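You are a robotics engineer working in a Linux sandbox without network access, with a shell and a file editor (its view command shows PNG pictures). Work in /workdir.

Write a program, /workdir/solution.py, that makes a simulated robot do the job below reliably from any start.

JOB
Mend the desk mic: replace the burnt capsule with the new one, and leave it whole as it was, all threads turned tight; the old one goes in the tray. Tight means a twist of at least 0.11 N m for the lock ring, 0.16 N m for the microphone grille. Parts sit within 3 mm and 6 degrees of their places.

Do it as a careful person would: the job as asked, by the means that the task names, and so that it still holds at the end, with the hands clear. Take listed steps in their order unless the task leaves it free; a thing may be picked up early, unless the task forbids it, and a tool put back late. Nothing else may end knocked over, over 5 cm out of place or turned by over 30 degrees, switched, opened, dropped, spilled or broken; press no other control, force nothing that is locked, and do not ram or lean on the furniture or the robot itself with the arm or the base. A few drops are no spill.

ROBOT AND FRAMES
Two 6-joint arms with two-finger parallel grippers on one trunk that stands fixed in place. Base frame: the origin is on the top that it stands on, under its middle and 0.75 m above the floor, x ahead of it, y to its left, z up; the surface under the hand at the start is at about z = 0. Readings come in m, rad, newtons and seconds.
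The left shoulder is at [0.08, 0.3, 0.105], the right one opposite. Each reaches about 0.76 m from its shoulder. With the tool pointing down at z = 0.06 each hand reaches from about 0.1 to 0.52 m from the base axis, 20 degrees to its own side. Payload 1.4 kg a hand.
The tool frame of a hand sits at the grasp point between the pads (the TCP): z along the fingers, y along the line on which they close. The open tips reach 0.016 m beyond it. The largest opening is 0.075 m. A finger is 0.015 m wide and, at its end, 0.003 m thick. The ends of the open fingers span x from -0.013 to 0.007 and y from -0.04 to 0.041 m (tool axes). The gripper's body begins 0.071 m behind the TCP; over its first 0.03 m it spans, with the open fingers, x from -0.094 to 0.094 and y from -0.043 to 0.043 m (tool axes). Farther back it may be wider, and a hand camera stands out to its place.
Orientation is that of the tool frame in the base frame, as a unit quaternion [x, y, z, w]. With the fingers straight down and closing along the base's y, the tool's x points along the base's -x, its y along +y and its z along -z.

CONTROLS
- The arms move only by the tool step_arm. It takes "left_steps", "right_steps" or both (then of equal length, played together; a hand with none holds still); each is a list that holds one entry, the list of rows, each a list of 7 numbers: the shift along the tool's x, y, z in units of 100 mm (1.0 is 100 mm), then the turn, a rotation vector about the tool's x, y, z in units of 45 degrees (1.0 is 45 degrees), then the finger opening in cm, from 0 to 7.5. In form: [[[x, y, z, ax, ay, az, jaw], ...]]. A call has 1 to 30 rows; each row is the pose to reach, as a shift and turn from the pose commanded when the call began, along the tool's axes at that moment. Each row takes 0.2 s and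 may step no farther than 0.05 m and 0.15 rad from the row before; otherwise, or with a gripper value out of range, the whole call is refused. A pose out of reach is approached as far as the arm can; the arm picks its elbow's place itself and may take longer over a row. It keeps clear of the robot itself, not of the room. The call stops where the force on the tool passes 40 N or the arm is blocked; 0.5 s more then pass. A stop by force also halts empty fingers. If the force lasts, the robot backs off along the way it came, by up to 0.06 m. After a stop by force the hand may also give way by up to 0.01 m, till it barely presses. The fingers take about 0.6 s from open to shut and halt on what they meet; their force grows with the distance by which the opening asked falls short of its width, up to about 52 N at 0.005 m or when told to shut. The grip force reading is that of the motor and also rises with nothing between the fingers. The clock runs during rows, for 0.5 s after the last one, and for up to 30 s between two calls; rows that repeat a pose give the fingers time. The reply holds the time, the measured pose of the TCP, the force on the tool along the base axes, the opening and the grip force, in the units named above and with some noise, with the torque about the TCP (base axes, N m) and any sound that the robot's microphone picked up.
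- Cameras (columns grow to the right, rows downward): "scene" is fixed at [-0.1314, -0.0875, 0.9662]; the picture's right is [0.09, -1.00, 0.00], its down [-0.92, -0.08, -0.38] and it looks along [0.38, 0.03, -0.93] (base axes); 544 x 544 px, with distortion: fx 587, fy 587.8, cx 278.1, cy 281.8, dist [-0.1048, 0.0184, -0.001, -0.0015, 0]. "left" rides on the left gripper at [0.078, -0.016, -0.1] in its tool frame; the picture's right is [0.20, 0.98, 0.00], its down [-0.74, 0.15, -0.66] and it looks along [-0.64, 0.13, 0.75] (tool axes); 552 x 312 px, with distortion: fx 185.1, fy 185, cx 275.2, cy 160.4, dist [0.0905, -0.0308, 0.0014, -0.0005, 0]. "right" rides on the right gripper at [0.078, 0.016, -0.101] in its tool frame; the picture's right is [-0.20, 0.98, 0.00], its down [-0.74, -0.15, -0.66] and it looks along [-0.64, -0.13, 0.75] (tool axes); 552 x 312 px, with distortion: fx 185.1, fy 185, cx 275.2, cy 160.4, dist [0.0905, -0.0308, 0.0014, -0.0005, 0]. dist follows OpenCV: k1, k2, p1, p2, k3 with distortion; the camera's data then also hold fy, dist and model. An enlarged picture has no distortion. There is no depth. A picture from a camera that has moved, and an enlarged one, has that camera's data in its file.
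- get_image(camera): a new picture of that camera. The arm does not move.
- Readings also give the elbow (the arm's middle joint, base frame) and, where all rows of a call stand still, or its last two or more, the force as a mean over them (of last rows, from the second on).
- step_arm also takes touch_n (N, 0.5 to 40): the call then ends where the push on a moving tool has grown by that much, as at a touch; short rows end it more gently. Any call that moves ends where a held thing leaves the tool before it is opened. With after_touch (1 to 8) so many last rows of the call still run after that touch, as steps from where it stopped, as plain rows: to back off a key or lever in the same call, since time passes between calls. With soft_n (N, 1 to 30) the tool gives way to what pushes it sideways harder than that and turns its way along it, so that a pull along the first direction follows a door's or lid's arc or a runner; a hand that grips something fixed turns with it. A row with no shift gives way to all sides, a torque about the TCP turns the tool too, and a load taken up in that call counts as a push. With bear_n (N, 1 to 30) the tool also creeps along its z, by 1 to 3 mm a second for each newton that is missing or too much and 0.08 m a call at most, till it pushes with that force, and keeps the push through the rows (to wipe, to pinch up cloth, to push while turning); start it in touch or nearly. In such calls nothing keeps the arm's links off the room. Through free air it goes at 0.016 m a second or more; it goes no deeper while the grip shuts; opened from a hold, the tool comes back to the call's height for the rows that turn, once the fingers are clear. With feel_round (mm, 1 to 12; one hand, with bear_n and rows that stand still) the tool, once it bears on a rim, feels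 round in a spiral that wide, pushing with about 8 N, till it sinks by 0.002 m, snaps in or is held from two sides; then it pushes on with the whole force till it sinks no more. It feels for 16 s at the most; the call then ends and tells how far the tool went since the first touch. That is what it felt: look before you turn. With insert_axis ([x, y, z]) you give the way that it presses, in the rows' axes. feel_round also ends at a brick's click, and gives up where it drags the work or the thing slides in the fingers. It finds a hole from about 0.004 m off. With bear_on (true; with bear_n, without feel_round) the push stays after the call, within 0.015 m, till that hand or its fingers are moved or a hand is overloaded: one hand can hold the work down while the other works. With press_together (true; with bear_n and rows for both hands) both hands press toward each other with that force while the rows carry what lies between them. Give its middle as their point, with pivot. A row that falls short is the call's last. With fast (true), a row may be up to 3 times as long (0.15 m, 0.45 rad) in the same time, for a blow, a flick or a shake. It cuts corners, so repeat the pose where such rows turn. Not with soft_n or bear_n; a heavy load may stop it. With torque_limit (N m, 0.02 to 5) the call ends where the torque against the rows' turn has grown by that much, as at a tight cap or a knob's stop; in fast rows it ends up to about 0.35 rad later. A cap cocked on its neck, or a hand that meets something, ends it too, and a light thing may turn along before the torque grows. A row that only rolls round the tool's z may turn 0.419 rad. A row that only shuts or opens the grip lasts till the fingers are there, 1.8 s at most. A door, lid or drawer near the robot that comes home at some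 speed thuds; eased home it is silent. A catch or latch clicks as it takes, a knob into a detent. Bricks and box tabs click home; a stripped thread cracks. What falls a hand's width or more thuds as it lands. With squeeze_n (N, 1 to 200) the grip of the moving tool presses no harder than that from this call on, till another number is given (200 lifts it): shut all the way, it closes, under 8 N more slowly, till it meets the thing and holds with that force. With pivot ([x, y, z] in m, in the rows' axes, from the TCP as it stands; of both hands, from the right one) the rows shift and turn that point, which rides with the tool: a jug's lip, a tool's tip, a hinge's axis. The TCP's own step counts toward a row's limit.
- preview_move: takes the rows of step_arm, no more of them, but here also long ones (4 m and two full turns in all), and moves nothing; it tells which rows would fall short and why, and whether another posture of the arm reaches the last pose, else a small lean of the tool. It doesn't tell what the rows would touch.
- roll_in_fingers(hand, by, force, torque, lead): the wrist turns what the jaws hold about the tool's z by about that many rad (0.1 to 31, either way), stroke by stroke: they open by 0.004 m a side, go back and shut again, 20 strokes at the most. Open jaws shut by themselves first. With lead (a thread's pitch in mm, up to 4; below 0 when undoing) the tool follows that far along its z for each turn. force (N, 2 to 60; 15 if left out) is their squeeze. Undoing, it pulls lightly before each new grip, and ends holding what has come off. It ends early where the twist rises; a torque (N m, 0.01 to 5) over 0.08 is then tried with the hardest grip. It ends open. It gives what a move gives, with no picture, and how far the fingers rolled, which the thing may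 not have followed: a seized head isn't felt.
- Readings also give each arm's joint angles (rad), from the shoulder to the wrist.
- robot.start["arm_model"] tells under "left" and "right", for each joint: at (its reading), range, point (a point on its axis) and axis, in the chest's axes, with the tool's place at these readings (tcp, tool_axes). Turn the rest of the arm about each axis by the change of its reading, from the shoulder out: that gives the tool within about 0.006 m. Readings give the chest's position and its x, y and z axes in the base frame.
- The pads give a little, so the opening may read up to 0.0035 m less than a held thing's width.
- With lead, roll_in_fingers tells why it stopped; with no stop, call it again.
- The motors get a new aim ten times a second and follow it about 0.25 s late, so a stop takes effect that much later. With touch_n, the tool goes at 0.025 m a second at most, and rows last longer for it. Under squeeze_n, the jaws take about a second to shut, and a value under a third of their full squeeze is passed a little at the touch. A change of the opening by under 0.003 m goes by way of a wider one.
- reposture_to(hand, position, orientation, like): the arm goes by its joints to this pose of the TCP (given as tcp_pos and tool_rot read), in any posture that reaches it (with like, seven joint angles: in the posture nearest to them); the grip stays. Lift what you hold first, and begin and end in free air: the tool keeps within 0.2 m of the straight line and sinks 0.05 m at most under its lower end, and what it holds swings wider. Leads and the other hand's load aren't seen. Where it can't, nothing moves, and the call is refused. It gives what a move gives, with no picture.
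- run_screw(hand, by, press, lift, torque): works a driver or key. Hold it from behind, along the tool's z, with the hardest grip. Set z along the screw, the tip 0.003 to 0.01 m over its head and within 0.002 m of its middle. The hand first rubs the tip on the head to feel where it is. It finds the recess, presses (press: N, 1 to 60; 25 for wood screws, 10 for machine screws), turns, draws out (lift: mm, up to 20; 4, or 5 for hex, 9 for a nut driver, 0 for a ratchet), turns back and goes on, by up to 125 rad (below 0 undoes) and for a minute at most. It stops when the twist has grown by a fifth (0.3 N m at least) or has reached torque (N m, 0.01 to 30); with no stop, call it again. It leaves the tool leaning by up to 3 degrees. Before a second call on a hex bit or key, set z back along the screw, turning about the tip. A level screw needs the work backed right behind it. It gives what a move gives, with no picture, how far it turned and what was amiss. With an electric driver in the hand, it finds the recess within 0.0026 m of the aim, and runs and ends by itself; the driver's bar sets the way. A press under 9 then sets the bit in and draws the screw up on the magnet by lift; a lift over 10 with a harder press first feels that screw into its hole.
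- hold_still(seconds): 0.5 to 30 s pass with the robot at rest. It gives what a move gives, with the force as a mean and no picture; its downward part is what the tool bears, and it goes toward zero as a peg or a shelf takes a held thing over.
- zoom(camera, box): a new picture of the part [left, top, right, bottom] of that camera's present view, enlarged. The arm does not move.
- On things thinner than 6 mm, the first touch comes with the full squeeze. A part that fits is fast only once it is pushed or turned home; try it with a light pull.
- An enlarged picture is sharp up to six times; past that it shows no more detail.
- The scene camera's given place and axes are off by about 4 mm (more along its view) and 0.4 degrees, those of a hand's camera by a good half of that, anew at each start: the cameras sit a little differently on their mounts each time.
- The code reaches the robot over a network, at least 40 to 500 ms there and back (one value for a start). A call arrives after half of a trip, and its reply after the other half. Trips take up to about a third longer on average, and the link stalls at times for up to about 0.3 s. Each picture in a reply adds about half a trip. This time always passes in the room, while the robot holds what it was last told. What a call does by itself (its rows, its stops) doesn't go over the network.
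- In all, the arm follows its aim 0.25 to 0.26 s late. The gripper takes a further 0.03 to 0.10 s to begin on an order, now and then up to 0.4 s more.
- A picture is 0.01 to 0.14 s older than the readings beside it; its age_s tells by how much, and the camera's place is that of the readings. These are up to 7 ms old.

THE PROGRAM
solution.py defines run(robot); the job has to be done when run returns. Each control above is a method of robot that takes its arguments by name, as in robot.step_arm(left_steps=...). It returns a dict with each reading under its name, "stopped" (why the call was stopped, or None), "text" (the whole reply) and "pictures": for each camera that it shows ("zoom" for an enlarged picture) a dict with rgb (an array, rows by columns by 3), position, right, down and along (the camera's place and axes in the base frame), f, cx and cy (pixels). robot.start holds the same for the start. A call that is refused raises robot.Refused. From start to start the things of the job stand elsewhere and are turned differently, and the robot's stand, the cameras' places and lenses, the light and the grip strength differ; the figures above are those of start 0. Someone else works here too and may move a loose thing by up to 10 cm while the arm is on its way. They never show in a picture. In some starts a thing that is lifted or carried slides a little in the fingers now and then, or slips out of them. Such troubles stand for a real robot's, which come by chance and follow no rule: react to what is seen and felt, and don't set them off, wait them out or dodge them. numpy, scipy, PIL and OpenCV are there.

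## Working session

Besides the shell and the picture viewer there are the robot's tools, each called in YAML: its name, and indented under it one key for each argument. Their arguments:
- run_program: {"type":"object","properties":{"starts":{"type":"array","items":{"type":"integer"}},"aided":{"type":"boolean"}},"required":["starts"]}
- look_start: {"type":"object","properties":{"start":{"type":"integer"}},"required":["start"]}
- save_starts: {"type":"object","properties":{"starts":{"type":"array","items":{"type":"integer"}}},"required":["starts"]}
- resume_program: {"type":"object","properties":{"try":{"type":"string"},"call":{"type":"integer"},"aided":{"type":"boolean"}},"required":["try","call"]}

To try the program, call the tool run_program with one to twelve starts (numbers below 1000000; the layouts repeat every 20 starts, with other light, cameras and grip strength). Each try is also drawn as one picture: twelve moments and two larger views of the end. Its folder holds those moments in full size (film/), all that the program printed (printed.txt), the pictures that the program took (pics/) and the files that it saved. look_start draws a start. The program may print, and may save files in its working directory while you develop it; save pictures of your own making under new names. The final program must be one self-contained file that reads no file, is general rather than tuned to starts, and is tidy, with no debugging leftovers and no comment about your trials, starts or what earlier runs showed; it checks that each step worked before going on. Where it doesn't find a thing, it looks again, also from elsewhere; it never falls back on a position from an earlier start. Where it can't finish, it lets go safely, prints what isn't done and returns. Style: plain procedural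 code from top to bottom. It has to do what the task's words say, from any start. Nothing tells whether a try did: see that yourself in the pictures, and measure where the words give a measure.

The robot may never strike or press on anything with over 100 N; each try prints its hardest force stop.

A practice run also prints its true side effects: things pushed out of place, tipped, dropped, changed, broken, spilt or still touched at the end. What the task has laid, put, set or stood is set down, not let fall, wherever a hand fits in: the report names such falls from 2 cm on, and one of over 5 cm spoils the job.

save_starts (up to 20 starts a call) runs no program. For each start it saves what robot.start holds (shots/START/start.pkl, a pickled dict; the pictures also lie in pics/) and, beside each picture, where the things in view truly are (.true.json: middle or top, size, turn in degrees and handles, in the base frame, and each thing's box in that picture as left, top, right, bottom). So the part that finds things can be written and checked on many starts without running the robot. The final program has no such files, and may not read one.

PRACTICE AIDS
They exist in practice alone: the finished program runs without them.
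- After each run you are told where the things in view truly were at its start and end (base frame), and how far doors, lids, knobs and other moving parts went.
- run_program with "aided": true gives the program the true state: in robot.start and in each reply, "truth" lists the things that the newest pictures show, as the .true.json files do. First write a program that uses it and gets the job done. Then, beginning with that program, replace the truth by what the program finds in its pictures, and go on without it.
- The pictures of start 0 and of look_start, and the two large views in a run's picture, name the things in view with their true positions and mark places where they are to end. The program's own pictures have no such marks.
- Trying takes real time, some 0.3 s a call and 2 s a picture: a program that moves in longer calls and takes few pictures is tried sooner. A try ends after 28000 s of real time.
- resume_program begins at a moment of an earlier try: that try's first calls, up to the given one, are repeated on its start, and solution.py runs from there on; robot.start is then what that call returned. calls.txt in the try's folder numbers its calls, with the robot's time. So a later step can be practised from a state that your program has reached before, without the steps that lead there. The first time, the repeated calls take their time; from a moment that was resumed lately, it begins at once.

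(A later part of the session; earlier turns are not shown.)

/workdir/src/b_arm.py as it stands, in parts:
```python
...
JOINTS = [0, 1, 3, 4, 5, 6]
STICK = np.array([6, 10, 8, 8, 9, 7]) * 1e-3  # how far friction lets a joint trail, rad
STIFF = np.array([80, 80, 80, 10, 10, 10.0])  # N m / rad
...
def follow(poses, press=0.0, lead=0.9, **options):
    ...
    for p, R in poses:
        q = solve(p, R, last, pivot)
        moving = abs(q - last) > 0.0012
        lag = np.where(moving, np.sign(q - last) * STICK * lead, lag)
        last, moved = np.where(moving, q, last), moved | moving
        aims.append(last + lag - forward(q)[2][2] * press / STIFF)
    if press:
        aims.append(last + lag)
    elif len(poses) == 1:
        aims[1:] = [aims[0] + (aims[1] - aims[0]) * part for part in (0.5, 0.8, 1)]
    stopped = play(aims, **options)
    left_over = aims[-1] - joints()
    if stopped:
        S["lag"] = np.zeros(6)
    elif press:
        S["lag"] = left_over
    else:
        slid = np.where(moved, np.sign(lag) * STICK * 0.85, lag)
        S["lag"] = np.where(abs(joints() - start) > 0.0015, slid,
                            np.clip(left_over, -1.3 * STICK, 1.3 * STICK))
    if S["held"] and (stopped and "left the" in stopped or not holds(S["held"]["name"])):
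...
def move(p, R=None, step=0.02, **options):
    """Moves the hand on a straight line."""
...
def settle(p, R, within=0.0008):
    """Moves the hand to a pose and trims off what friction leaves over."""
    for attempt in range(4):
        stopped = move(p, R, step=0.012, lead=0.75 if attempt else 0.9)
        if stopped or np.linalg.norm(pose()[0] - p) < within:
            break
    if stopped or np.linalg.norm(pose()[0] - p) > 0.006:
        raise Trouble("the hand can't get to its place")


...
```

```bash
cd /workdir && cat src/f_job.py; cat dev/harness.py dev/build.py
```

```text
# ---------------------------------------------------------------- handling the parts

def shut(part):
    """Grips a part that is between the fingers, and notes how it lies in them."""
    name = part["name"]
    jaws(0, squeeze_n=GRASP[name][2])
    if not holds(name):
        raise Trouble("the fingers missed the " + name)
    p, R = pose()
    S["held"] = body(name, R.T @ (part["foot"] - p) * [1, 0, 1],
                     unit(R.T @ part["axis"] * [1, 0, 1]))


def release(width):
    S["held"] = None
    jaws(width)


def see_held():
    """Locates the held part and the mic in one picture.
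    Gives the part's height over its seat and its distance from the mic's axis."""
    name, (p, R) = S["held"]["name"], pose()
    rest = stack(name)
    picture = close_view(hull(rest + in_hand()), 0.005)
    guesses = [shifted(in_hand(), 0, R[:, 1] * tilt, p) for tilt in (0, -0.07, 0.07, -0.14, 0.14)]
    held = slide(picture, guesses, rest, grid(R[:, 0], R[:, 2], 0.006, 0.0008), 0.0008)
    held, share = fit(picture, held, rest, (0.003, 0.0004, 0.003, 0.006, 0.02, 1e-4), R)
    if share < 0.4:
        raise Trouble("the %s is not to be seen in the fingers" % name)
    S["held"] = body(name, R.T @ (held[0]["foot"] - p), R.T @ held[0]["axis"])
    if not see_mic(name, picture=picture):
        raise Trouble("the mic has moved")
    return from_seat(held[0])


def from_seat(part):
    offset, axis = part["foot"] - on_mic(part["name"])["foot"], S["mic"]["axis"]
    return offset @ axis, np.linalg.norm(np.cross(offset, axis))


def grip_on_mic(name, lift, yaw):
    """Closes the fingers, which are already round it, on a part of the mic."""
    for _ in range(3):
        settle(*aim(on_mic(name, lift), yaw), within=0.0012)
        if not see_mic(name):
            raise Trouble("the mic has moved")
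        if np.linalg.norm(pose()[0] - aim(on_mic(name, lift), yaw)[0]) < 0.002:
            break
    shut(on_mic(name, lift))


def reach_round(name, side):
    """Lowers the open fingers round a part on the mic. Gives the hand's yaw."""
    jaws(opening(name))
    find_mic(side)
    yaw = azimuth(S["mic"]["foot"]) + side
    settle(*aim(on_mic(name, top(stack()) + TIP + 0.008 - aim(on_mic(name), yaw)[0][2]), yaw))
    if lower(*aim(on_mic(name), yaw)):
        raise Trouble("the fingers met something over the " + name)
    return yaw


def stroke(name, lift, sweep, press, step, **options):
    """Turns the held part by sweep degrees along its thread. Gives the angle that it went."""
    first = heading()
    turns = np.r_[0, np.linspace(0, sweep, int(abs(sweep) / step) + 2)]
    stopped = follow([aim(on_mic(name, lift + PITCH * t / 360), first + t) for t in turns],
                     press, **options)
    return (heading() - first - sweep / 2 + 180) % 360 - 180 + sweep / 2, stopped


def take_anew(name, lift, yaw):
    """Lets go of a threaded part, turns the hand round it to yaw and grips it again."""
    release(GRASP[name][1] + 0.016)
    move(*aim(on_mic(name, lift), yaw), fast=True)
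    grip_on_mic(name, lift, yaw)


def unscrew(name, yaw):
    """Turns the held part till it lifts off its thread."""
    turned = 0
    for _ in range(12):
        lift = min(THREAD, PITCH * turned / 360)
        turned += stroke(name, lift, 2 * SWING, 3 if turned else 10, 15, fast=True)[0]
        if PITCH * turned / 360 > THREAD - PITCH / 2:
            move(*aim(on_mic(name, THREAD + 0.007), heading()), step=0.003)
            if see_held()[0] > THREAD + 0.002:
                return
            lower(*aim(on_mic(name), heading()), THREAD)
        take_anew(name, min(THREAD, PITCH * turned / 360), yaw)
    raise Trouble("the %s does not come off" % name)


def take_off(name):
    yaw = reach_round(name, -SWING if name in TWIST else 0)
    grip_on_mic(name, 0, yaw)
    if name in TWIST:
        unscrew(name, yaw)
    S["stack"].remove(name)
    clear = top(stack()) + 0.008 - on_mic(name)["foot"][2]
    move(*aim(on_mic(name, clear), heading()), step=0.005)
    if see_held()[0] < clear - 0.006:
        raise Trouble("the %s does not come off" % name)


def pick_up(name):
    jaws(opening(name))
    yaw = find_part(name)
    part = S["loose"][name]
    p, R = aim(part, yaw)
    settle(np.r_[p[:2], top([part]) + TIP + 0.01], R, within=0.002)
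    found = locate([body(name, part["foot"])], stack() + loose(name))
    if not found or lower(*aim(found[0], yaw)):
        raise Trouble("the %s is not where it was" % name)
    settle(*aim(found[0], yaw), within=0.0012)
    shut(found[0])
    del S["loose"][name]


def set_down(part, yaw):
    """Stands the held part at this place, and looks whether it stands there."""
    name = part["name"]
    travel(*aim(part, yaw))
    for above in (0.045, 0.025):
        move(*aim(shifted([part], above * UP)[0], yaw))
    touched = lower(*aim(shifted([part], -0.016 * UP)[0], yaw), 0.02)
    placed = in_hand()[0]
    if not touched or placed["foot"][2] > part["foot"][2] + 0.011:
        raise Trouble("the %s could not be set down" % name)
    release(opening(name))
    S["loose"][name] = body(name, placed["foot"])
    p, R = pose()
    move(np.r_[p[:2], top([placed]) + TIP + 0.012], step=0.008)
    found = locate([S["loose"][name]], stack() + loose(name))
    if not found:
        raise Trouble("the %s does not stand" % name)
    S["loose"][name] = found[0]


def put_in_tray():
    name = S["held"]["name"]
    over_mic(-10)
    tray = find_tray()
    for _ in range(3):
        place = body(name, tray - 0.012 * unit(np.r_[(tray - S["model"]["right"]["point"][0])[:2], 0]))
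        travel(*aim(place, azimuth(tray)))
        last, tray = tray, find_tray()
        if np.linalg.norm(tray - last) < 0.025:
            return set_down(body(name, place["foot"] + tray - last), azimuth(tray))
    raise Trouble("the tray does not stay in one place")


def line_up(name, lift, yaw):
    """Brings the held part onto the mic's axis, lift above its seat."""
    for above in (0.006, 0.003, 0, 0, 0, 0):
        move(*aim(on_mic(name, lift + above), yaw), step=0.008, lead=0.75)
        if see_held()[1] < 0.0007 and above < 0.005:
            return


def put_on(name):
    """Lowers the held part onto the mic, as far as it goes without turning."""
    side = SWING if name in TWIST else 0
    find_mic(side)
    yaw, rest = azimuth(S["mic"]["foot"]) + side, THREAD * (name in TWIST)
    see_held()
    for _ in range(3):
        line_up(name, top(stack()) + 0.005 - on_mic(name)["foot"][2], yaw)
        if name in MEETS and not lower(*aim(on_mic(name, MEETS[name] + 0.006), yaw)):
            line_up(name, MEETS[name], yaw)
        lower(*aim(on_mic(name, rest - 0.008), yaw), 0.009)
        if see_held()[0] < rest + 0.0025:
            S["stack"].append(name)
            return
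    raise Trouble("the %s does not go on" % name)


def screw_home(name):
    """Turns the held part down its thread till it is tight."""
    yaw, turned = azimuth(S["mic"]["foot"]) + SWING, 0
    for _ in range(14):
        lift = max(0, THREAD + PITCH * turned / 360)
        went, stopped = stroke(name, lift, -2 * SWING, 7, 8, torque_limit=TWIST[name])
        turned += went
        if stopped and went > -25:
            return
        take_anew(name, max(0, THREAD + PITCH * turned / 360), yaw)
    raise Trouble("the %s does not get tight" % name)


def seat_error(name):
    """Lets go, draws the hand back and gives how far a part on the mic is from its seat."""
    release(opening(name))
    over_mic(heading())
    found = see_mic(name) and locate([on_mic(name)], stack(name), reach=0.004)
    return from_seat(found[0]) if found else (np.inf, np.inf)


# ---------------------------------------------------------------- the job

def begin(robot):
    start = robot.start
    S.update(robot=robot, reading=start, model=start["arm_model"], lens=start["pictures"]["right"],
             chest=np.array(start["chest position"]), zero=np.zeros(6), lag=np.zeros(6),
             jaw={"right": 7.5, "left": 7.5}, held=None, floor=0.005, far=0.36, loose={},
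             stack=["mic", "burnt capsule", "lock ring", "liner", "grille", "windscreen"])
    p, R = pose()
    S["mount"] = {"position": R.T @ (S["lens"]["position"] - p),
                  **{k: R.T @ S["lens"][k] for k in AXES}}
    S["mic"] = body("mic", (0, 0, S["floor"]))


def clear_left():
    """Draws the left arm in and swings it aside, out of the right arm's way to the tray."""
    aims = [joints("left")]
    p, R, _ = forward(aims[0], "left")
    base, swing = np.array(S["model"]["left"]["point"][0]) * [1, 1, 0], turn(UP * np.radians(55))
    for pose_ in ((p + [-0.04, 0, 0.035], R), (base + swing @ [0.27, 0, 0.16], down(55))):
        aims.append(solve(*pose_, aims[-1], TIP, "left"))
    if play(aims, "left"):
        raise Trouble("the left arm is blocked")


def level():
    """Measures the errors of the wrist's joints: from whichever side the hand looks at it,
    the mic stands upright and in one place."""
    def errors(x):
        rows = [x[:3] / 0.06]
        for q, point, axis in views:
            p, R, _ = forward(q + np.r_[0, 0, 0, x[:3]])
            rows += [(p + R @ point - x[3:]) / 0.0006, (R @ axis)[:2] / 0.004]
        return np.concatenate(rows)

    views, measured = [], measure_mount()
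    S["mic"] = spot(S["robot"].start["pictures"]["scene"], stack(), [])[1][0]
    for side in (0, 55, SWING, -55, -SWING):
        before = S["mic"]["foot"]
        if not measured:
            over_mic(azimuth(before) + side, 0.012)
            measured = measure_mount()
        find_mic(side, 0.004 if views else 0.014, (0,) if views else (0, -0.07, 0.07))
        if np.linalg.norm(S["mic"]["foot"] - before) > 0.012:
            views.clear()
        (p, R), axis = pose(), S["mic"]["axis"]
        point = S["mic"]["foot"] + 0.1 * axis
        views.append((joints(), R.T @ (point - p), R.T @ axis))
        x = least_squares(errors, np.r_[S["zero"][3:], point], loss="soft_l1", x_scale=0.01).x
        S["zero"][3:], S["mic"], S["floor"] = x[:3], body("mic", x[3:] - 0.1 * UP), x[5] - 0.1


def survey():
    """Notes the far edge of the board and the place of the new capsule."""
    over_mic(-10)
    picture = wide_view()
    bare = bare_board(picture)
    if bare.sum() < 500:
        raise Trouble("the board is not to be seen")
    S["far"] = np.percentile(plane()[bare][:, 0], 99) + 0.008
    score, found = spot(picture, [body("capsule", (0, 0, 0))], stack())
    if score > 0.4:
        S["loose"]["capsule"] = found[0]


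def remove(name):
    take_off(name)
    if name == "burnt capsule":
        put_in_tray()
    else:
        set_down(*free_spot(name))


def refit(name):
    pick_up(name)
    put_on(name)
    if name in TWIST:
        screw_home(name)
    high, aside = seat_error(name)
    if abs(high) > 0.0025 or aside > 0.003:
        raise Trouble("the %s is not home" % name)


STEPS = ([(remove, name) for name in ("windscreen", "grille", "liner", "lock ring", "burnt capsule")]
         + [(refit, name) for name in ("capsule", "lock ring", "liner", "grille", "windscreen")])


def run(robot):
    begin(robot)
    clear_left()
    level()
    survey()
    for step, name in STEPS:
        step(name)
    travel(np.array([0.28, -0.32, 0.18]), down(0))

# ================================================================ dev harness
import pickle, builtins, traceback, time as _time, functools
np.set_printoptions(precision=1, suppress=True, linewidth=200)
_LOG = open("log.txt", "w")
D = {"n": 0, "depth": 0, "truth": {}, "fits": 0}
_TN = {'desk mic': 'mic', 'burnt capsule': 'burnt', 'capsule': 'capsule', 'lock ring': 'ring', 'foam liner': 'liner',
       'microphone grille': 'grille', 'foam windscreen': 'wind', 'scrap tray': 'tray'}
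def log(*a): builtins.print(" " * D["depth"] + " ".join(str(x) for x in a), file=_LOG, flush=True)
def mm(v): return np.array2string(np.array(v, float) * 1000, precision=1, suppress_small=True)
_call = call
def call(control, **arguments):
    D["n"] += 1
    try:
        reply = _call(control, **arguments)
    except Exception as e:
        D["n"] -= 1
        log("REFUSED", control, e); raise
    if control == "step_arm":
        p, R = pose()
        opts = {k: v for k, v in arguments.items() if "steps" not in k}
        extra = [l for l in reply["text"].split("\n") if not l.startswith(("left_", "right_", "time_s", "chest", "right joints", "left joints", "truth"))]
        log("#%d %.1f rows %d" % (D["n"], reply["time_s"], len(list(arguments.values())[0][0])), opts or "", mm(p), "yaw %.0f" % heading(),
            "F", reply["right_wrist_force"], "T", reply["right_torque"], "w %.1f %.0f" % (reply["right_width"] * 1000, reply["right_grip_force"]),
            " | ".join(x for x in extra if x.strip()).replace("the force on the tool changed by as much as was asked; the commanded pose now lies on the row's line, as far", "TOUCH")[:400])
    for t in reply.get("truth") or []:
        if t["name"] in _TN:
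            v = (tuple(int(round(x * 1000)) for x in t.get("centre", t.get("top"))), t.get("yaw"), t.get("tilt"), t.get("foot_top_z"))
            if D["truth"].get(t["name"]) != v:
                log("   T", _TN[t["name"]], *v); D["truth"][t["name"]] = v
    return reply
_play = play
_PL = open("play.pkl", "wb")
def play(aims, hand="right", **options):
    q0, t0, n0 = joints(hand), S["reading"]["time_s"], D["n"]
    r = _play(aims, hand, **options)
    if hand == "right":
        pickle.dump(dict(aims=np.array(aims), q0=q0, q1=joints(), t0=t0, t1=S["reading"]["time_s"], n=D["n"], stopped=r, options=options, held=bool(S["held"]),
                         pos=S["reading"]["right_tcp_pos"], rot=S["reading"]["right_tool_rot"]), _PL); _PL.flush()
    return r
_fit = fit
def fit(picture, parts, others, spread, frame=np.eye(3)):
    out, share = _fit(picture, parts, others, spread, frame)
    log("fit#%d" % D["n"], [p["name"][:5] for p in parts], "share %.2f" % share, mm(out[0]["foot"]), "axis", np.degrees(out[0]["axis"][:2]), "moved", mm(out[0]["foot"] - parts[0]["foot"]))
    D["fits"] += 1
    pickle.dump(dict(picture={k: v for k, v in picture.items() if k != "rgb"}, n=D["n"], parts=parts, others=others, spread=spread, frame=frame, out=out, share=share,
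                     held=S["held"], truth=dict(D["truth"])), open("fit%03d_%04d.pkl" % (D["fits"], D["n"]), "wb"))
    return out, share
def _short(v):
    if isinstance(v, dict) and "foot" in v: return v["name"] + mm(v["foot"])
    if isinstance(v, dict): return "{..}"
    if isinstance(v, (list, tuple)): return "(" + ", ".join(_short(x) for x in v) + ")"
    if isinstance(v, np.ndarray): return mm(v) if v.shape == (3,) else "arr"
    if isinstance(v, float): return "%.4g" % v
    return str(v)
def _wrap(name, enter=True):
    f = globals().get(name)
    if f is None: return
    def g(*a, **k):
        if enter: log(">>", name, _short(a)); D["depth"] += 1
        try: r = f(*a, **k)
        except Trouble as e:
            log("!!", name, type(e).__name__, e); raise
        finally: D["depth"] -= enter
        if r is not None: log("<<", name, _short(r), *([mm(S["held"]["foot"]), np.degrees(S["held"]["axis"][:2])] if name == "see_held" else []))
        return r
    g.__name__ = name
    globals()[name] = g
for _n in "level survey take_off pick_up set_down put_in_tray put_on screw_home unscrew line_up recover stand_up".split(): _wrap(_n)
for _n in "see_held stroke seat_error free_spot spot spot_tray measure_mount".split(): _wrap(_n, False)
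def checkpoint(tag):
    state = {k: v for k, v in S.items() if k != "robot"}
    state["reading"] = {k: v for k, v in state["reading"].items() if k != "pictures"}
    state["lens"] = dict(state["lens"], rgb=state["lens"]["rgb"].shape)
    pickle.dump((state, D["n"]), open("ck_%s_%04d.pkl" % (tag, D["n"]), "wb"))
    log("== checkpoint", tag, D["n"], "zero", np.degrees(S["zero"][3:]), "mount", mm(S["mount"]["position"]), "far %.3f floor %.4f" % (S["far"], S["floor"]))
def restore(robot, blob):
    state, D["n"] = pickle.loads(blob)
    state["lens"]["rgb"] = np.zeros(state["lens"]["rgb"], np.uint8)
    S.update(state, robot=robot)
    if "right_width" in robot.start: S["reading"] = robot.start
def _step(i, f):
    def g(name):
        checkpoint("%02d" % i); log(">>>>", f.__name__, name); return f(name)
    g.__name__ = f.__name__
    return g
STEPS = [(_step(i, f), name) for i, (f, name) in enumerate(STEPS)]
_run = run
def run(robot):
    try:
        if RESUME:
            restore(robot, RESUME); resumed(robot)
        else:
            if LAST is not None: del STEPS[LAST + 1:]
            _run(robot)
        checkpoint("end")
    except Exception:
        log(traceback.format_exc()); builtins.print(traceback.format_exc()[-300:])
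        checkpoint("fail")
def resumed(robot):
    for step, name in STEPS[FIRST:None if LAST is None else LAST + 1]:
        step(name)
"""build.py [--final] [--last N] [--from ck.pkl [--first N]] [--extra file]"""
import sys, glob, os, argparse
ap=argparse.ArgumentParser(); ap.add_argument('--final',action='store_true'); ap.add_argument('--last',type=int); ap.add_argument('--ck'); ap.add_argument('--first',type=int); ap.add_argument('--extra')
a=ap.parse_args()
src='\n'.join(open(f).read() for f in sorted(glob.glob('/workdir/src/*.py')))
if not a.final:
    first=a.first
    if a.ck and first is None: first=int(os.path.basename(a.ck).split('_')[1])
    src+='\nRESUME = %r\nFIRST = %r\nLAST = %r\n'%(open(a.ck,'rb').read() if a.ck else None,first,a.last)+open('/workdir/dev/harness.py').read()
    if a.extra: src+='\n'+open(a.extra).read()
compile(src,'solution.py','exec'); open('/workdir/solution.py','w').write(src); print(len(src.splitlines()),'lines')
```

```bash
cd /workdir && python3 - <<'E'
import re
p='src/b_arm.py'; s=open(p).read()
s=s.replace("STICK = np.array([6, 10, 8, 8, 9, 7]) * 1e-3","STICK = np.array([4, 8.5, 8.5, 7.5, 7.5, 6.5]) * 1e-3")
s=s.replace("""    elif len(poses) == 1:
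        aims[1:] = [aims[0] + (aims[1] - aims[0]) * part for part in (0.5, 0.8, 1)]
""","""    elif len(poses) == 1:
        aims[1:] = [aims[0] + (aims[1] - aims[0]) * part for part in (0.5, 0.85, 1, 1)]
    elif not options:
        aims.append(aims[-1])
""")
s=s.replace("    for attempt in range(4):\n        stopped = move(p, R, step=0.012","    for attempt in range(3):\n        stopped = move(p, R, step=0.012")
open(p,'w').write(s)
E
python3 dev/build.py
```

```text
1209 lines
```

run_program:
  starts: [0,2,11,5]
  aided: true

```text
start 0: the program ran to its end; ended at 194 s after 103 calls; force stops 0; side effects: none; picture: runs/018_start0/film.png
truly, at the start (base frame, m): capsule middle [0.267, -0.239, 0.023], turned 43.0 degrees; foam windscreen middle [0.231, -0.085, 0.123], turned -90.0 degrees; scrap tray top [0.231, 0.177, 0.01], turned -90.0 degrees; caps lock key middle [0.403, 0.265, 0.026], slid to -0.0 (shut 0.0, open 0.004); tab key middle [0.421, 0.27, 0.027], slid to -0.0 (shut 0.0, open 0.004); left shift key middle [0.385, 0.258, 0.026], slid to -0.0 (shut 0.0, open 0.004); tilde key middle [0.44, 0.277, 0.028], slid to -0.0 (shut 0.0, open 0.004); left control key middle [0.365, 0.265, 0.025], slid to -0.0 (shut 0.0, open 0.004); q key middle [0.424, 0.246, 0.027], slid to -0.0 (shut 0.0, open 0.004); one key middle [0.442, 0.258, 0.028], slid to -0.0 (shut 0.0, open 0.004); a key middle [0.406, 0.239, 0.026], slid to -0.0 (shut 0.0, open 0.004); escape key middle [0.463, 0.28, 0.029], slid to -0.0 (shut 0.0, open 0.004); system key middle [0.367, 0.241, 0.025], slid to -0.0 (shut 0.0, open 0.004); small speaker middle [0.383, 0.312, 0.008], turned -104.0 degrees; red wire middle [0.363, 0.312, 0.012]; z key middle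 [0.388, 0.227, 0.025], slid to -0.0 (shut 0.0, open 0.004)
truly, at the end (base frame, m): capsule middle [0.267, -0.239, 0.023], turned 43.0 degrees; foam liner middle [0.23, -0.086, 0.114], turned -86.0 degrees; foam windscreen middle [0.262, 0.034, 0.033], turned -129.0 degrees; lock ring middle [0.229, -0.085, 0.095], turned -86.0 degrees; microphone grille middle [0.207, -0.188, 0.037], turned -19.0 degrees; scrap tray top [0.231, 0.177, 0.01], turned -90.0 degrees; desk mic middle [0.229, -0.085, 0.051], turned -86.0 degrees; cream project board middle [0.251, -0.085, 0.003], turned -90.0 degrees; plush toy middle [0.281, 0.578, 0.021]; jack plug middle [0.26, 0.442, 0.005], turned -91.0 degrees; patch cable middle [0.307, 0.503, 0.003]; desk mic leaflet middle [0.433, -0.197, 0.115], turned -90.0 degrees; jack plug middle [0.39, 0.503, 0.005], turned -25.0 degrees; wire connector middle [0.391, 0.548, 0.002], turned -95.0 degrees; microphone cable middle [0.391, 0.598, 0.005]; right control key middle [0.396, 0.006, 0.025], slid to -0.0 (shut 0.0, open 0.004)
truly, parts that move: caps lock key slides from 0 (shut) to 4 (open) mm: -0 at the start, -0 to -0 on the way, -0 at the end; tab key slides from 0 (shut) to 4 (open) mm: -0 at the start, -0 to -0 on the way, -0 at the end; left shift key slides from 0 (shut) to 4 (open) mm: -0 at the start, -0 to -0 on the way, -0 at the end; tilde key slides from 0 (shut) to 4 (open) mm: -0 at the start, -0 to -0 on the way, -0 at the end; left control key slides from 0 (shut) to 4 (open) mm: -0 at the start, -0 to -0 on the way, -0 at the end; q key slides from 0 (shut) to 4 (open) mm: -0 at the start, -0 to -0 on the way, -0 at the end; one key slides from 0 (shut) to 4 (open) mm: -0 at the start, -0 to -0 on the way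, -0 at the end; a key slides from 0 (shut) to 4 (open) mm: -0 at the start, -0 to -0 on the way, -0 at the end
, in remove
    set_down(*free_spot(name))
    ~~~~~~~~^^^^^^^^^^^^^^^^^^
  File "solution.py", line 1168, in g
    try: r = f(*a, **k)
             ~^^^^^^^^^
  File "solution.py", line 946, in set_down
    raise Trouble("the %s does not stand" % name)
<run_path>.Trouble: the grille does not stand

start 2: the program ran to its end; ended at 397 s after 217 calls; force stops 0; side effects: mend burnt is still touched; picture: runs/018_start2/film.png
truly, at the start (base frame, m): capsule middle [0.303, -0.329, 0.023], turned 112.0 degrees; foam windscreen middle [0.231, -0.135, 0.123], turned -90.0 degrees; microphone grille middle [0.231, -0.135, 0.111], turned -90.0 degrees; scrap tray top [0.231, 0.127, 0.01], turned -90.0 degrees; red wire middle [0.363, 0.262, 0.012]; small speaker middle [0.383, 0.262, 0.008], turned -104.0 degrees; tab key middle [0.421, 0.22, 0.027], slid to -0.0 (shut 0.0, open 0.004); wooden plug middle [0.415, 0.275, 0.003], turned -90.0 degrees; tilde key middle [0.44, 0.227, 0.028], slid to -0.0 (shut 0.0, open 0.004); caps lock key middle [0.403, 0.215, 0.026], slid to -0.0 (shut 0.0, open 0.004); speaker lead middle [0.425, 0.285, 0.002]; left control key middle [0.365, 0.215, 0.025], slid to -0.0 (shut 0.0, open 0.004); left shift key middle [0.385, 0.208, 0.026], slid to -0.0 (shut 0.0, open 0.004); escape key middle [0.463, 0.23, 0.029], slid to -0.0 (shut 0.0, open 0.004); desk mic leaflet middle [0.433, -0.247, 0.115], turned -90.0 degrees; one key middle [0.442, 0.208, 0.028], slid to -0.0 (shut 0.0, open 0.004)
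truly, at the end (base frame, m): foam windscreen middle [0.241, -0.261, 0.033], turned -120.0 degrees; lock ring middle [0.284, -0.425, 0.012], turned -59.0 degrees; microphone grille middle [0.252, -0.02, 0.037], turned 7.0 degrees; burnt capsule middle [0.243, 0.153, 0.121], turned -61.0 degrees; scrap tray top [0.231, 0.127, 0.01], turned -90.0 degrees; tray middle [0.231, 0.127, 0.016], turned -90.0 degrees; plush toy middle [0.281, 0.528, 0.021]; left alt key middle [0.37, 0.168, 0.025], slid to -0.0 (shut 0.0, open 0.004); system key middle [0.367, 0.191, 0.025], slid to -0.0 (shut 0.0, open 0.004); mute box middle [0.251, 0.624, 0.014], turned -74.0 degrees; left control key middle [0.365, 0.215, 0.025], slid to -0.0 (shut 0.0, open 0.004); space key middle [0.379, 0.097, 0.025], slid to -0.0 (shut 0.0, open 0.004); x key middle [0.391, 0.158, 0.025], slid to -0.0 (shut 0.0, open 0.004); z key middle [0.388, 0.177, 0.025], slid to -0.0 (shut 0.0, open 0.004); c key middle [0.393, 0.14, 0.025], slid to -0.0 (shut 0.0, open 0.004); left shift key middle [0.385, 0.208, 0.026], slid to -0.0 (shut 0.0, open 0.004)
truly, parts that move: tab key slides from 0 (shut) to 4 (open) mm: -0 at the start, -0 to -0 on the way, -0 at the end; tilde key slides from 0 (shut) to 4 (open) mm: -0 at the start, -0 to -0 on the way, -0 at the end; caps lock key slides from 0 (shut) to 4 (open) mm: -0 at the start, -0 to -0 on the way, -0 at the end; left control key slides from 0 (shut) to 4 (open) mm: -0 at the start, -0 to -0 on the way, -0 at the end; left shift key slides from 0 (shut) to 4 (open) mm: -0 at the start, -0 to -0 on the way, -0 at the end; escape key slides from 0 (shut) to 4 (open) mm: -0 at the start, -0 to -0 on the way, -0 at the end; one key slides from 0 (shut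) to 4 (open) mm: -0 at the start, -0 to -0 on the way, -0 at the end; right control key slides from 0 (shut) to 4 (open) mm: -0 at the start, -0 to -0 on the way, -0 at the end
in g
    try: r = f(*a, **k)
             ~^^^^^^^^^
  File "solution.py", line 933, in set_down
    travel(*aim(part, yaw))
    ~~~~~~^^^^^^^^^^^^^^^^^
  File "solution.py", line 687, in travel
    raise Trouble("the hand can't get to its place")
<run_path>.Trouble: the hand can't get to its place

start 11: the program ran to its end; ended at 786 s after 388 calls; force stops 0; side effects: mend ring is still touched; picture: runs/018_start11/film.png
truly, at the start (base frame, m): capsule middle [0.189, -0.385, 0.023], turned -135.0 degrees; foam windscreen middle [0.231, -0.185, 0.123], turned -90.0 degrees; microphone grille middle [0.231, -0.185, 0.111], turned -90.0 degrees; scrap tray top [0.231, 0.077, 0.01], turned -90.0 degrees; desk mic leaflet middle [0.433, -0.297, 0.115], turned -90.0 degrees; barrel plug middle [0.447, 0.322, 0.005], turned -80.0 degrees; speaker lead middle [0.425, 0.235, 0.002]; wooden plug middle [0.415, 0.225, 0.003], turned -90.0 degrees; small speaker middle [0.383, 0.212, 0.008], turned -104.0 degrees; red wire middle [0.363, 0.212, 0.012]; adapter cord middle [0.475, 0.253, 0.01]; tilde key middle [0.44, 0.177, 0.028], slid to -0.0 (shut 0.0, open 0.004); tab key middle [0.421, 0.17, 0.027], slid to -0.0 (shut 0.0, open 0.004); desk mic middle [0.231, -0.185, 0.051], turned -90.0 degrees; jack plug middle [0.39, 0.403, 0.005], turned -25.0 degrees; caps lock key middle [0.403, 0.165, 0.026], slid to -0.0 (shut 0.0, open 0.004)
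truly, at the end (base frame, m): capsule middle [0.198, -0.161, 0.101], turned -174.0 degrees; foam liner middle [0.256, -0.413, 0.019], turned -154.0 degrees; foam windscreen middle [0.236, -0.297, 0.033], turned -124.0 degrees; lock ring middle [0.198, -0.161, 0.095], turned -25.0 degrees; microphone grille middle [0.257, -0.062, 0.037], turned 39.0 degrees; burnt capsule middle [0.221, 0.063, 0.027], turned -56.0 degrees; scrap tray top [0.231, 0.077, 0.01], turned -90.0 degrees; desk mic middle [0.198, -0.161, 0.051], turned 93.0 degrees; cream project board middle [0.251, -0.185, 0.003], turned -90.0 degrees; mute box middle [0.251, 0.574, 0.014], turned -74.0 degrees; plush toy middle [0.281, 0.478, 0.021]; mute box lead middle [0.343, 0.617, 0.066]; white test notes sheet middle [0.296, 0.696, 0.052], its own corners [[0.19, 0.768, 0.056], [0.264, 0.574, 0.028], [0.403, 0.626, 0.036], [0.327, 0.816, 0.086]], 100% lying open; patch cable middle [0.307, 0.403, 0.003]; right control key middle [0.396, -0.094, 0.025], slid to -0.0 (shut 0.0, open 0.004); menu key middle [0.394, -0.071, 0.025], slid to -0.0 (shut 0.0, open 0.004)
truly, parts that move: tilde key slides from 0 (shut) to 4 (open) mm: -0 at the start, -0 to -0 on the way, -0 at the end; tab key slides from 0 (shut) to 4 (open) mm: -0 at the start, -0 to -0 on the way, -0 at the end; caps lock key slides from 0 (shut) to 4 (open) mm: -0 at the start, -0 to -0 on the way, -0 at the end; mute button slides from 0 (shut) to 3 (open) mm: -0 at the start, -0 to -0 on the way, -0 at the end; right control key slides from 0 (shut) to 4 (open) mm: -0 at the start, -0 to -0 on the way, -0 at the end; menu key slides from 0 (shut) to 4 (open) mm: -0 at the start, -0 to -0 on the way, -0 at the end; function key slides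 from 0 (shut) to 4 (open) mm: -0 at the start, -0 to -0 on the way, -0 at the end; right shift key slides from 0 (shut) to 4 (open) mm: -0 at the start, -0 to -0 on the way, -0 at the end
ine 1086, in refit
    screw_home(name)
    ~~~~~~~~~~^^^^^^
  File "solution.py", line 1168, in g
    try: r = f(*a, **k)
             ~^^^^^^^^^
  File "solution.py", line 998, in screw_home
    raise Trouble("the %s does not get tight" % name)
<run_path>.Trouble: the lock ring does not get tight

start 5: the program ran to its end; ended at 413 s after 212 calls; force stops 0; side effects: mend burnt is still touched; picture: runs/018_start5/film.png
truly, at the start (base frame, m): capsule middle [0.283, -0.18, 0.023], turned -137.0 degrees; foam windscreen middle [0.231, -0.085, 0.123], turned -90.0 degrees; microphone grille middle [0.231, -0.085, 0.111], turned -90.0 degrees; scrap tray top [0.231, 0.177, 0.01], turned -90.0 degrees; caps lock key middle [0.403, 0.265, 0.026], slid to -0.0 (shut 0.0, open 0.004); tab key middle [0.421, 0.27, 0.027], slid to -0.0 (shut 0.0, open 0.004); left shift key middle [0.385, 0.258, 0.026], slid to -0.0 (shut 0.0, open 0.004); tilde key middle [0.44, 0.277, 0.028], slid to -0.0 (shut 0.0, open 0.004); left control key middle [0.365, 0.265, 0.025], slid to -0.0 (shut 0.0, open 0.004); q key middle [0.424, 0.246, 0.027], slid to -0.0 (shut 0.0, open 0.004); one key middle [0.442, 0.258, 0.028], slid to -0.0 (shut 0.0, open 0.004); a key middle [0.406, 0.239, 0.026], slid to -0.0 (shut 0.0, open 0.004); system key middle [0.367, 0.241, 0.025], slid to -0.0 (shut 0.0, open 0.004); escape key middle [0.463, 0.28, 0.029], slid to -0.0 (shut 0.0, open 0.004); red wire middle [0.363, 0.312, 0.012]; small speaker middle [0.383, 0.312, 0.008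], turned -104.0 degrees
truly, at the end (base frame, m): capsule middle [0.283, -0.18, 0.023], turned -137.0 degrees; foam liner middle [0.26, -0.325, 0.019], turned -150.0 degrees; foam windscreen middle [0.254, 0.037, 0.033], turned -112.0 degrees; microphone grille middle [0.209, -0.205, 0.037], turned -40.0 degrees; burnt capsule middle [0.25, 0.153, 0.12], turned -71.0 degrees; scrap tray top [0.231, 0.177, 0.01], turned -90.0 degrees; tray middle [0.231, 0.177, 0.016], turned -90.0 degrees; plush toy middle [0.281, 0.578, 0.021]; space key middle [0.379, 0.147, 0.025], slid to -0.0 (shut 0.0, open 0.004); jack plug middle [0.26, 0.442, 0.005], turned -91.0 degrees; patch cable middle [0.307, 0.503, 0.003]; left alt key middle [0.37, 0.218, 0.025], slid to -0.0 (shut 0.0, open 0.004); v key middle [0.395, 0.171, 0.025], slid to -0.0 (shut 0.0, open 0.004); b key middle [0.398, 0.152, 0.025], slid to -0.0 (shut 0.0, open 0.004); c key middle [0.393, 0.19, 0.025], slid to -0.0 (shut 0.0, open 0.004); system key middle [0.367, 0.241, 0.025], slid to -0.0 (shut 0.0, open 0.004)
truly, parts that move: caps lock key slides from 0 (shut) to 4 (open) mm: -0 at the start, -0 to -0 on the way, -0 at the end; tab key slides from 0 (shut) to 4 (open) mm: -0 at the start, -0 to -0 on the way, -0 at the end; left shift key slides from 0 (shut) to 4 (open) mm: -0 at the start, -0 to -0 on the way, -0 at the end; tilde key slides from 0 (shut) to 4 (open) mm: -0 at the start, -0 to -0 on the way, -0 at the end; left control key slides from 0 (shut) to 4 (open) mm: -0 at the start, -0 to -0 on the way, -0 at the end; q key slides from 0 (shut) to 4 (open) mm: -0 at the start, -0 to -0 on the way, -0 at the end; one key slides from 0 (shut) to 4 (open) mm: -0 at the start, -0 to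 -0 on the way, -0 at the end; a key slides from 0 (shut) to 4 (open) mm: -0 at the start, -0 to -0 on the way, -0 at the end
*k)
             ~^^^^^^^^^
  File "solution.py", line 956, in put_in_tray
    travel(*aim(place, azimuth(tray)))
    ~~~~~~^^^^^^^^^^^^^^^^^^^^^^^^^^^^
  File "solution.py", line 687, in travel
    raise Trouble("the hand can't get to its place")
<run_path>.Trouble: the hand can't get to its place
```

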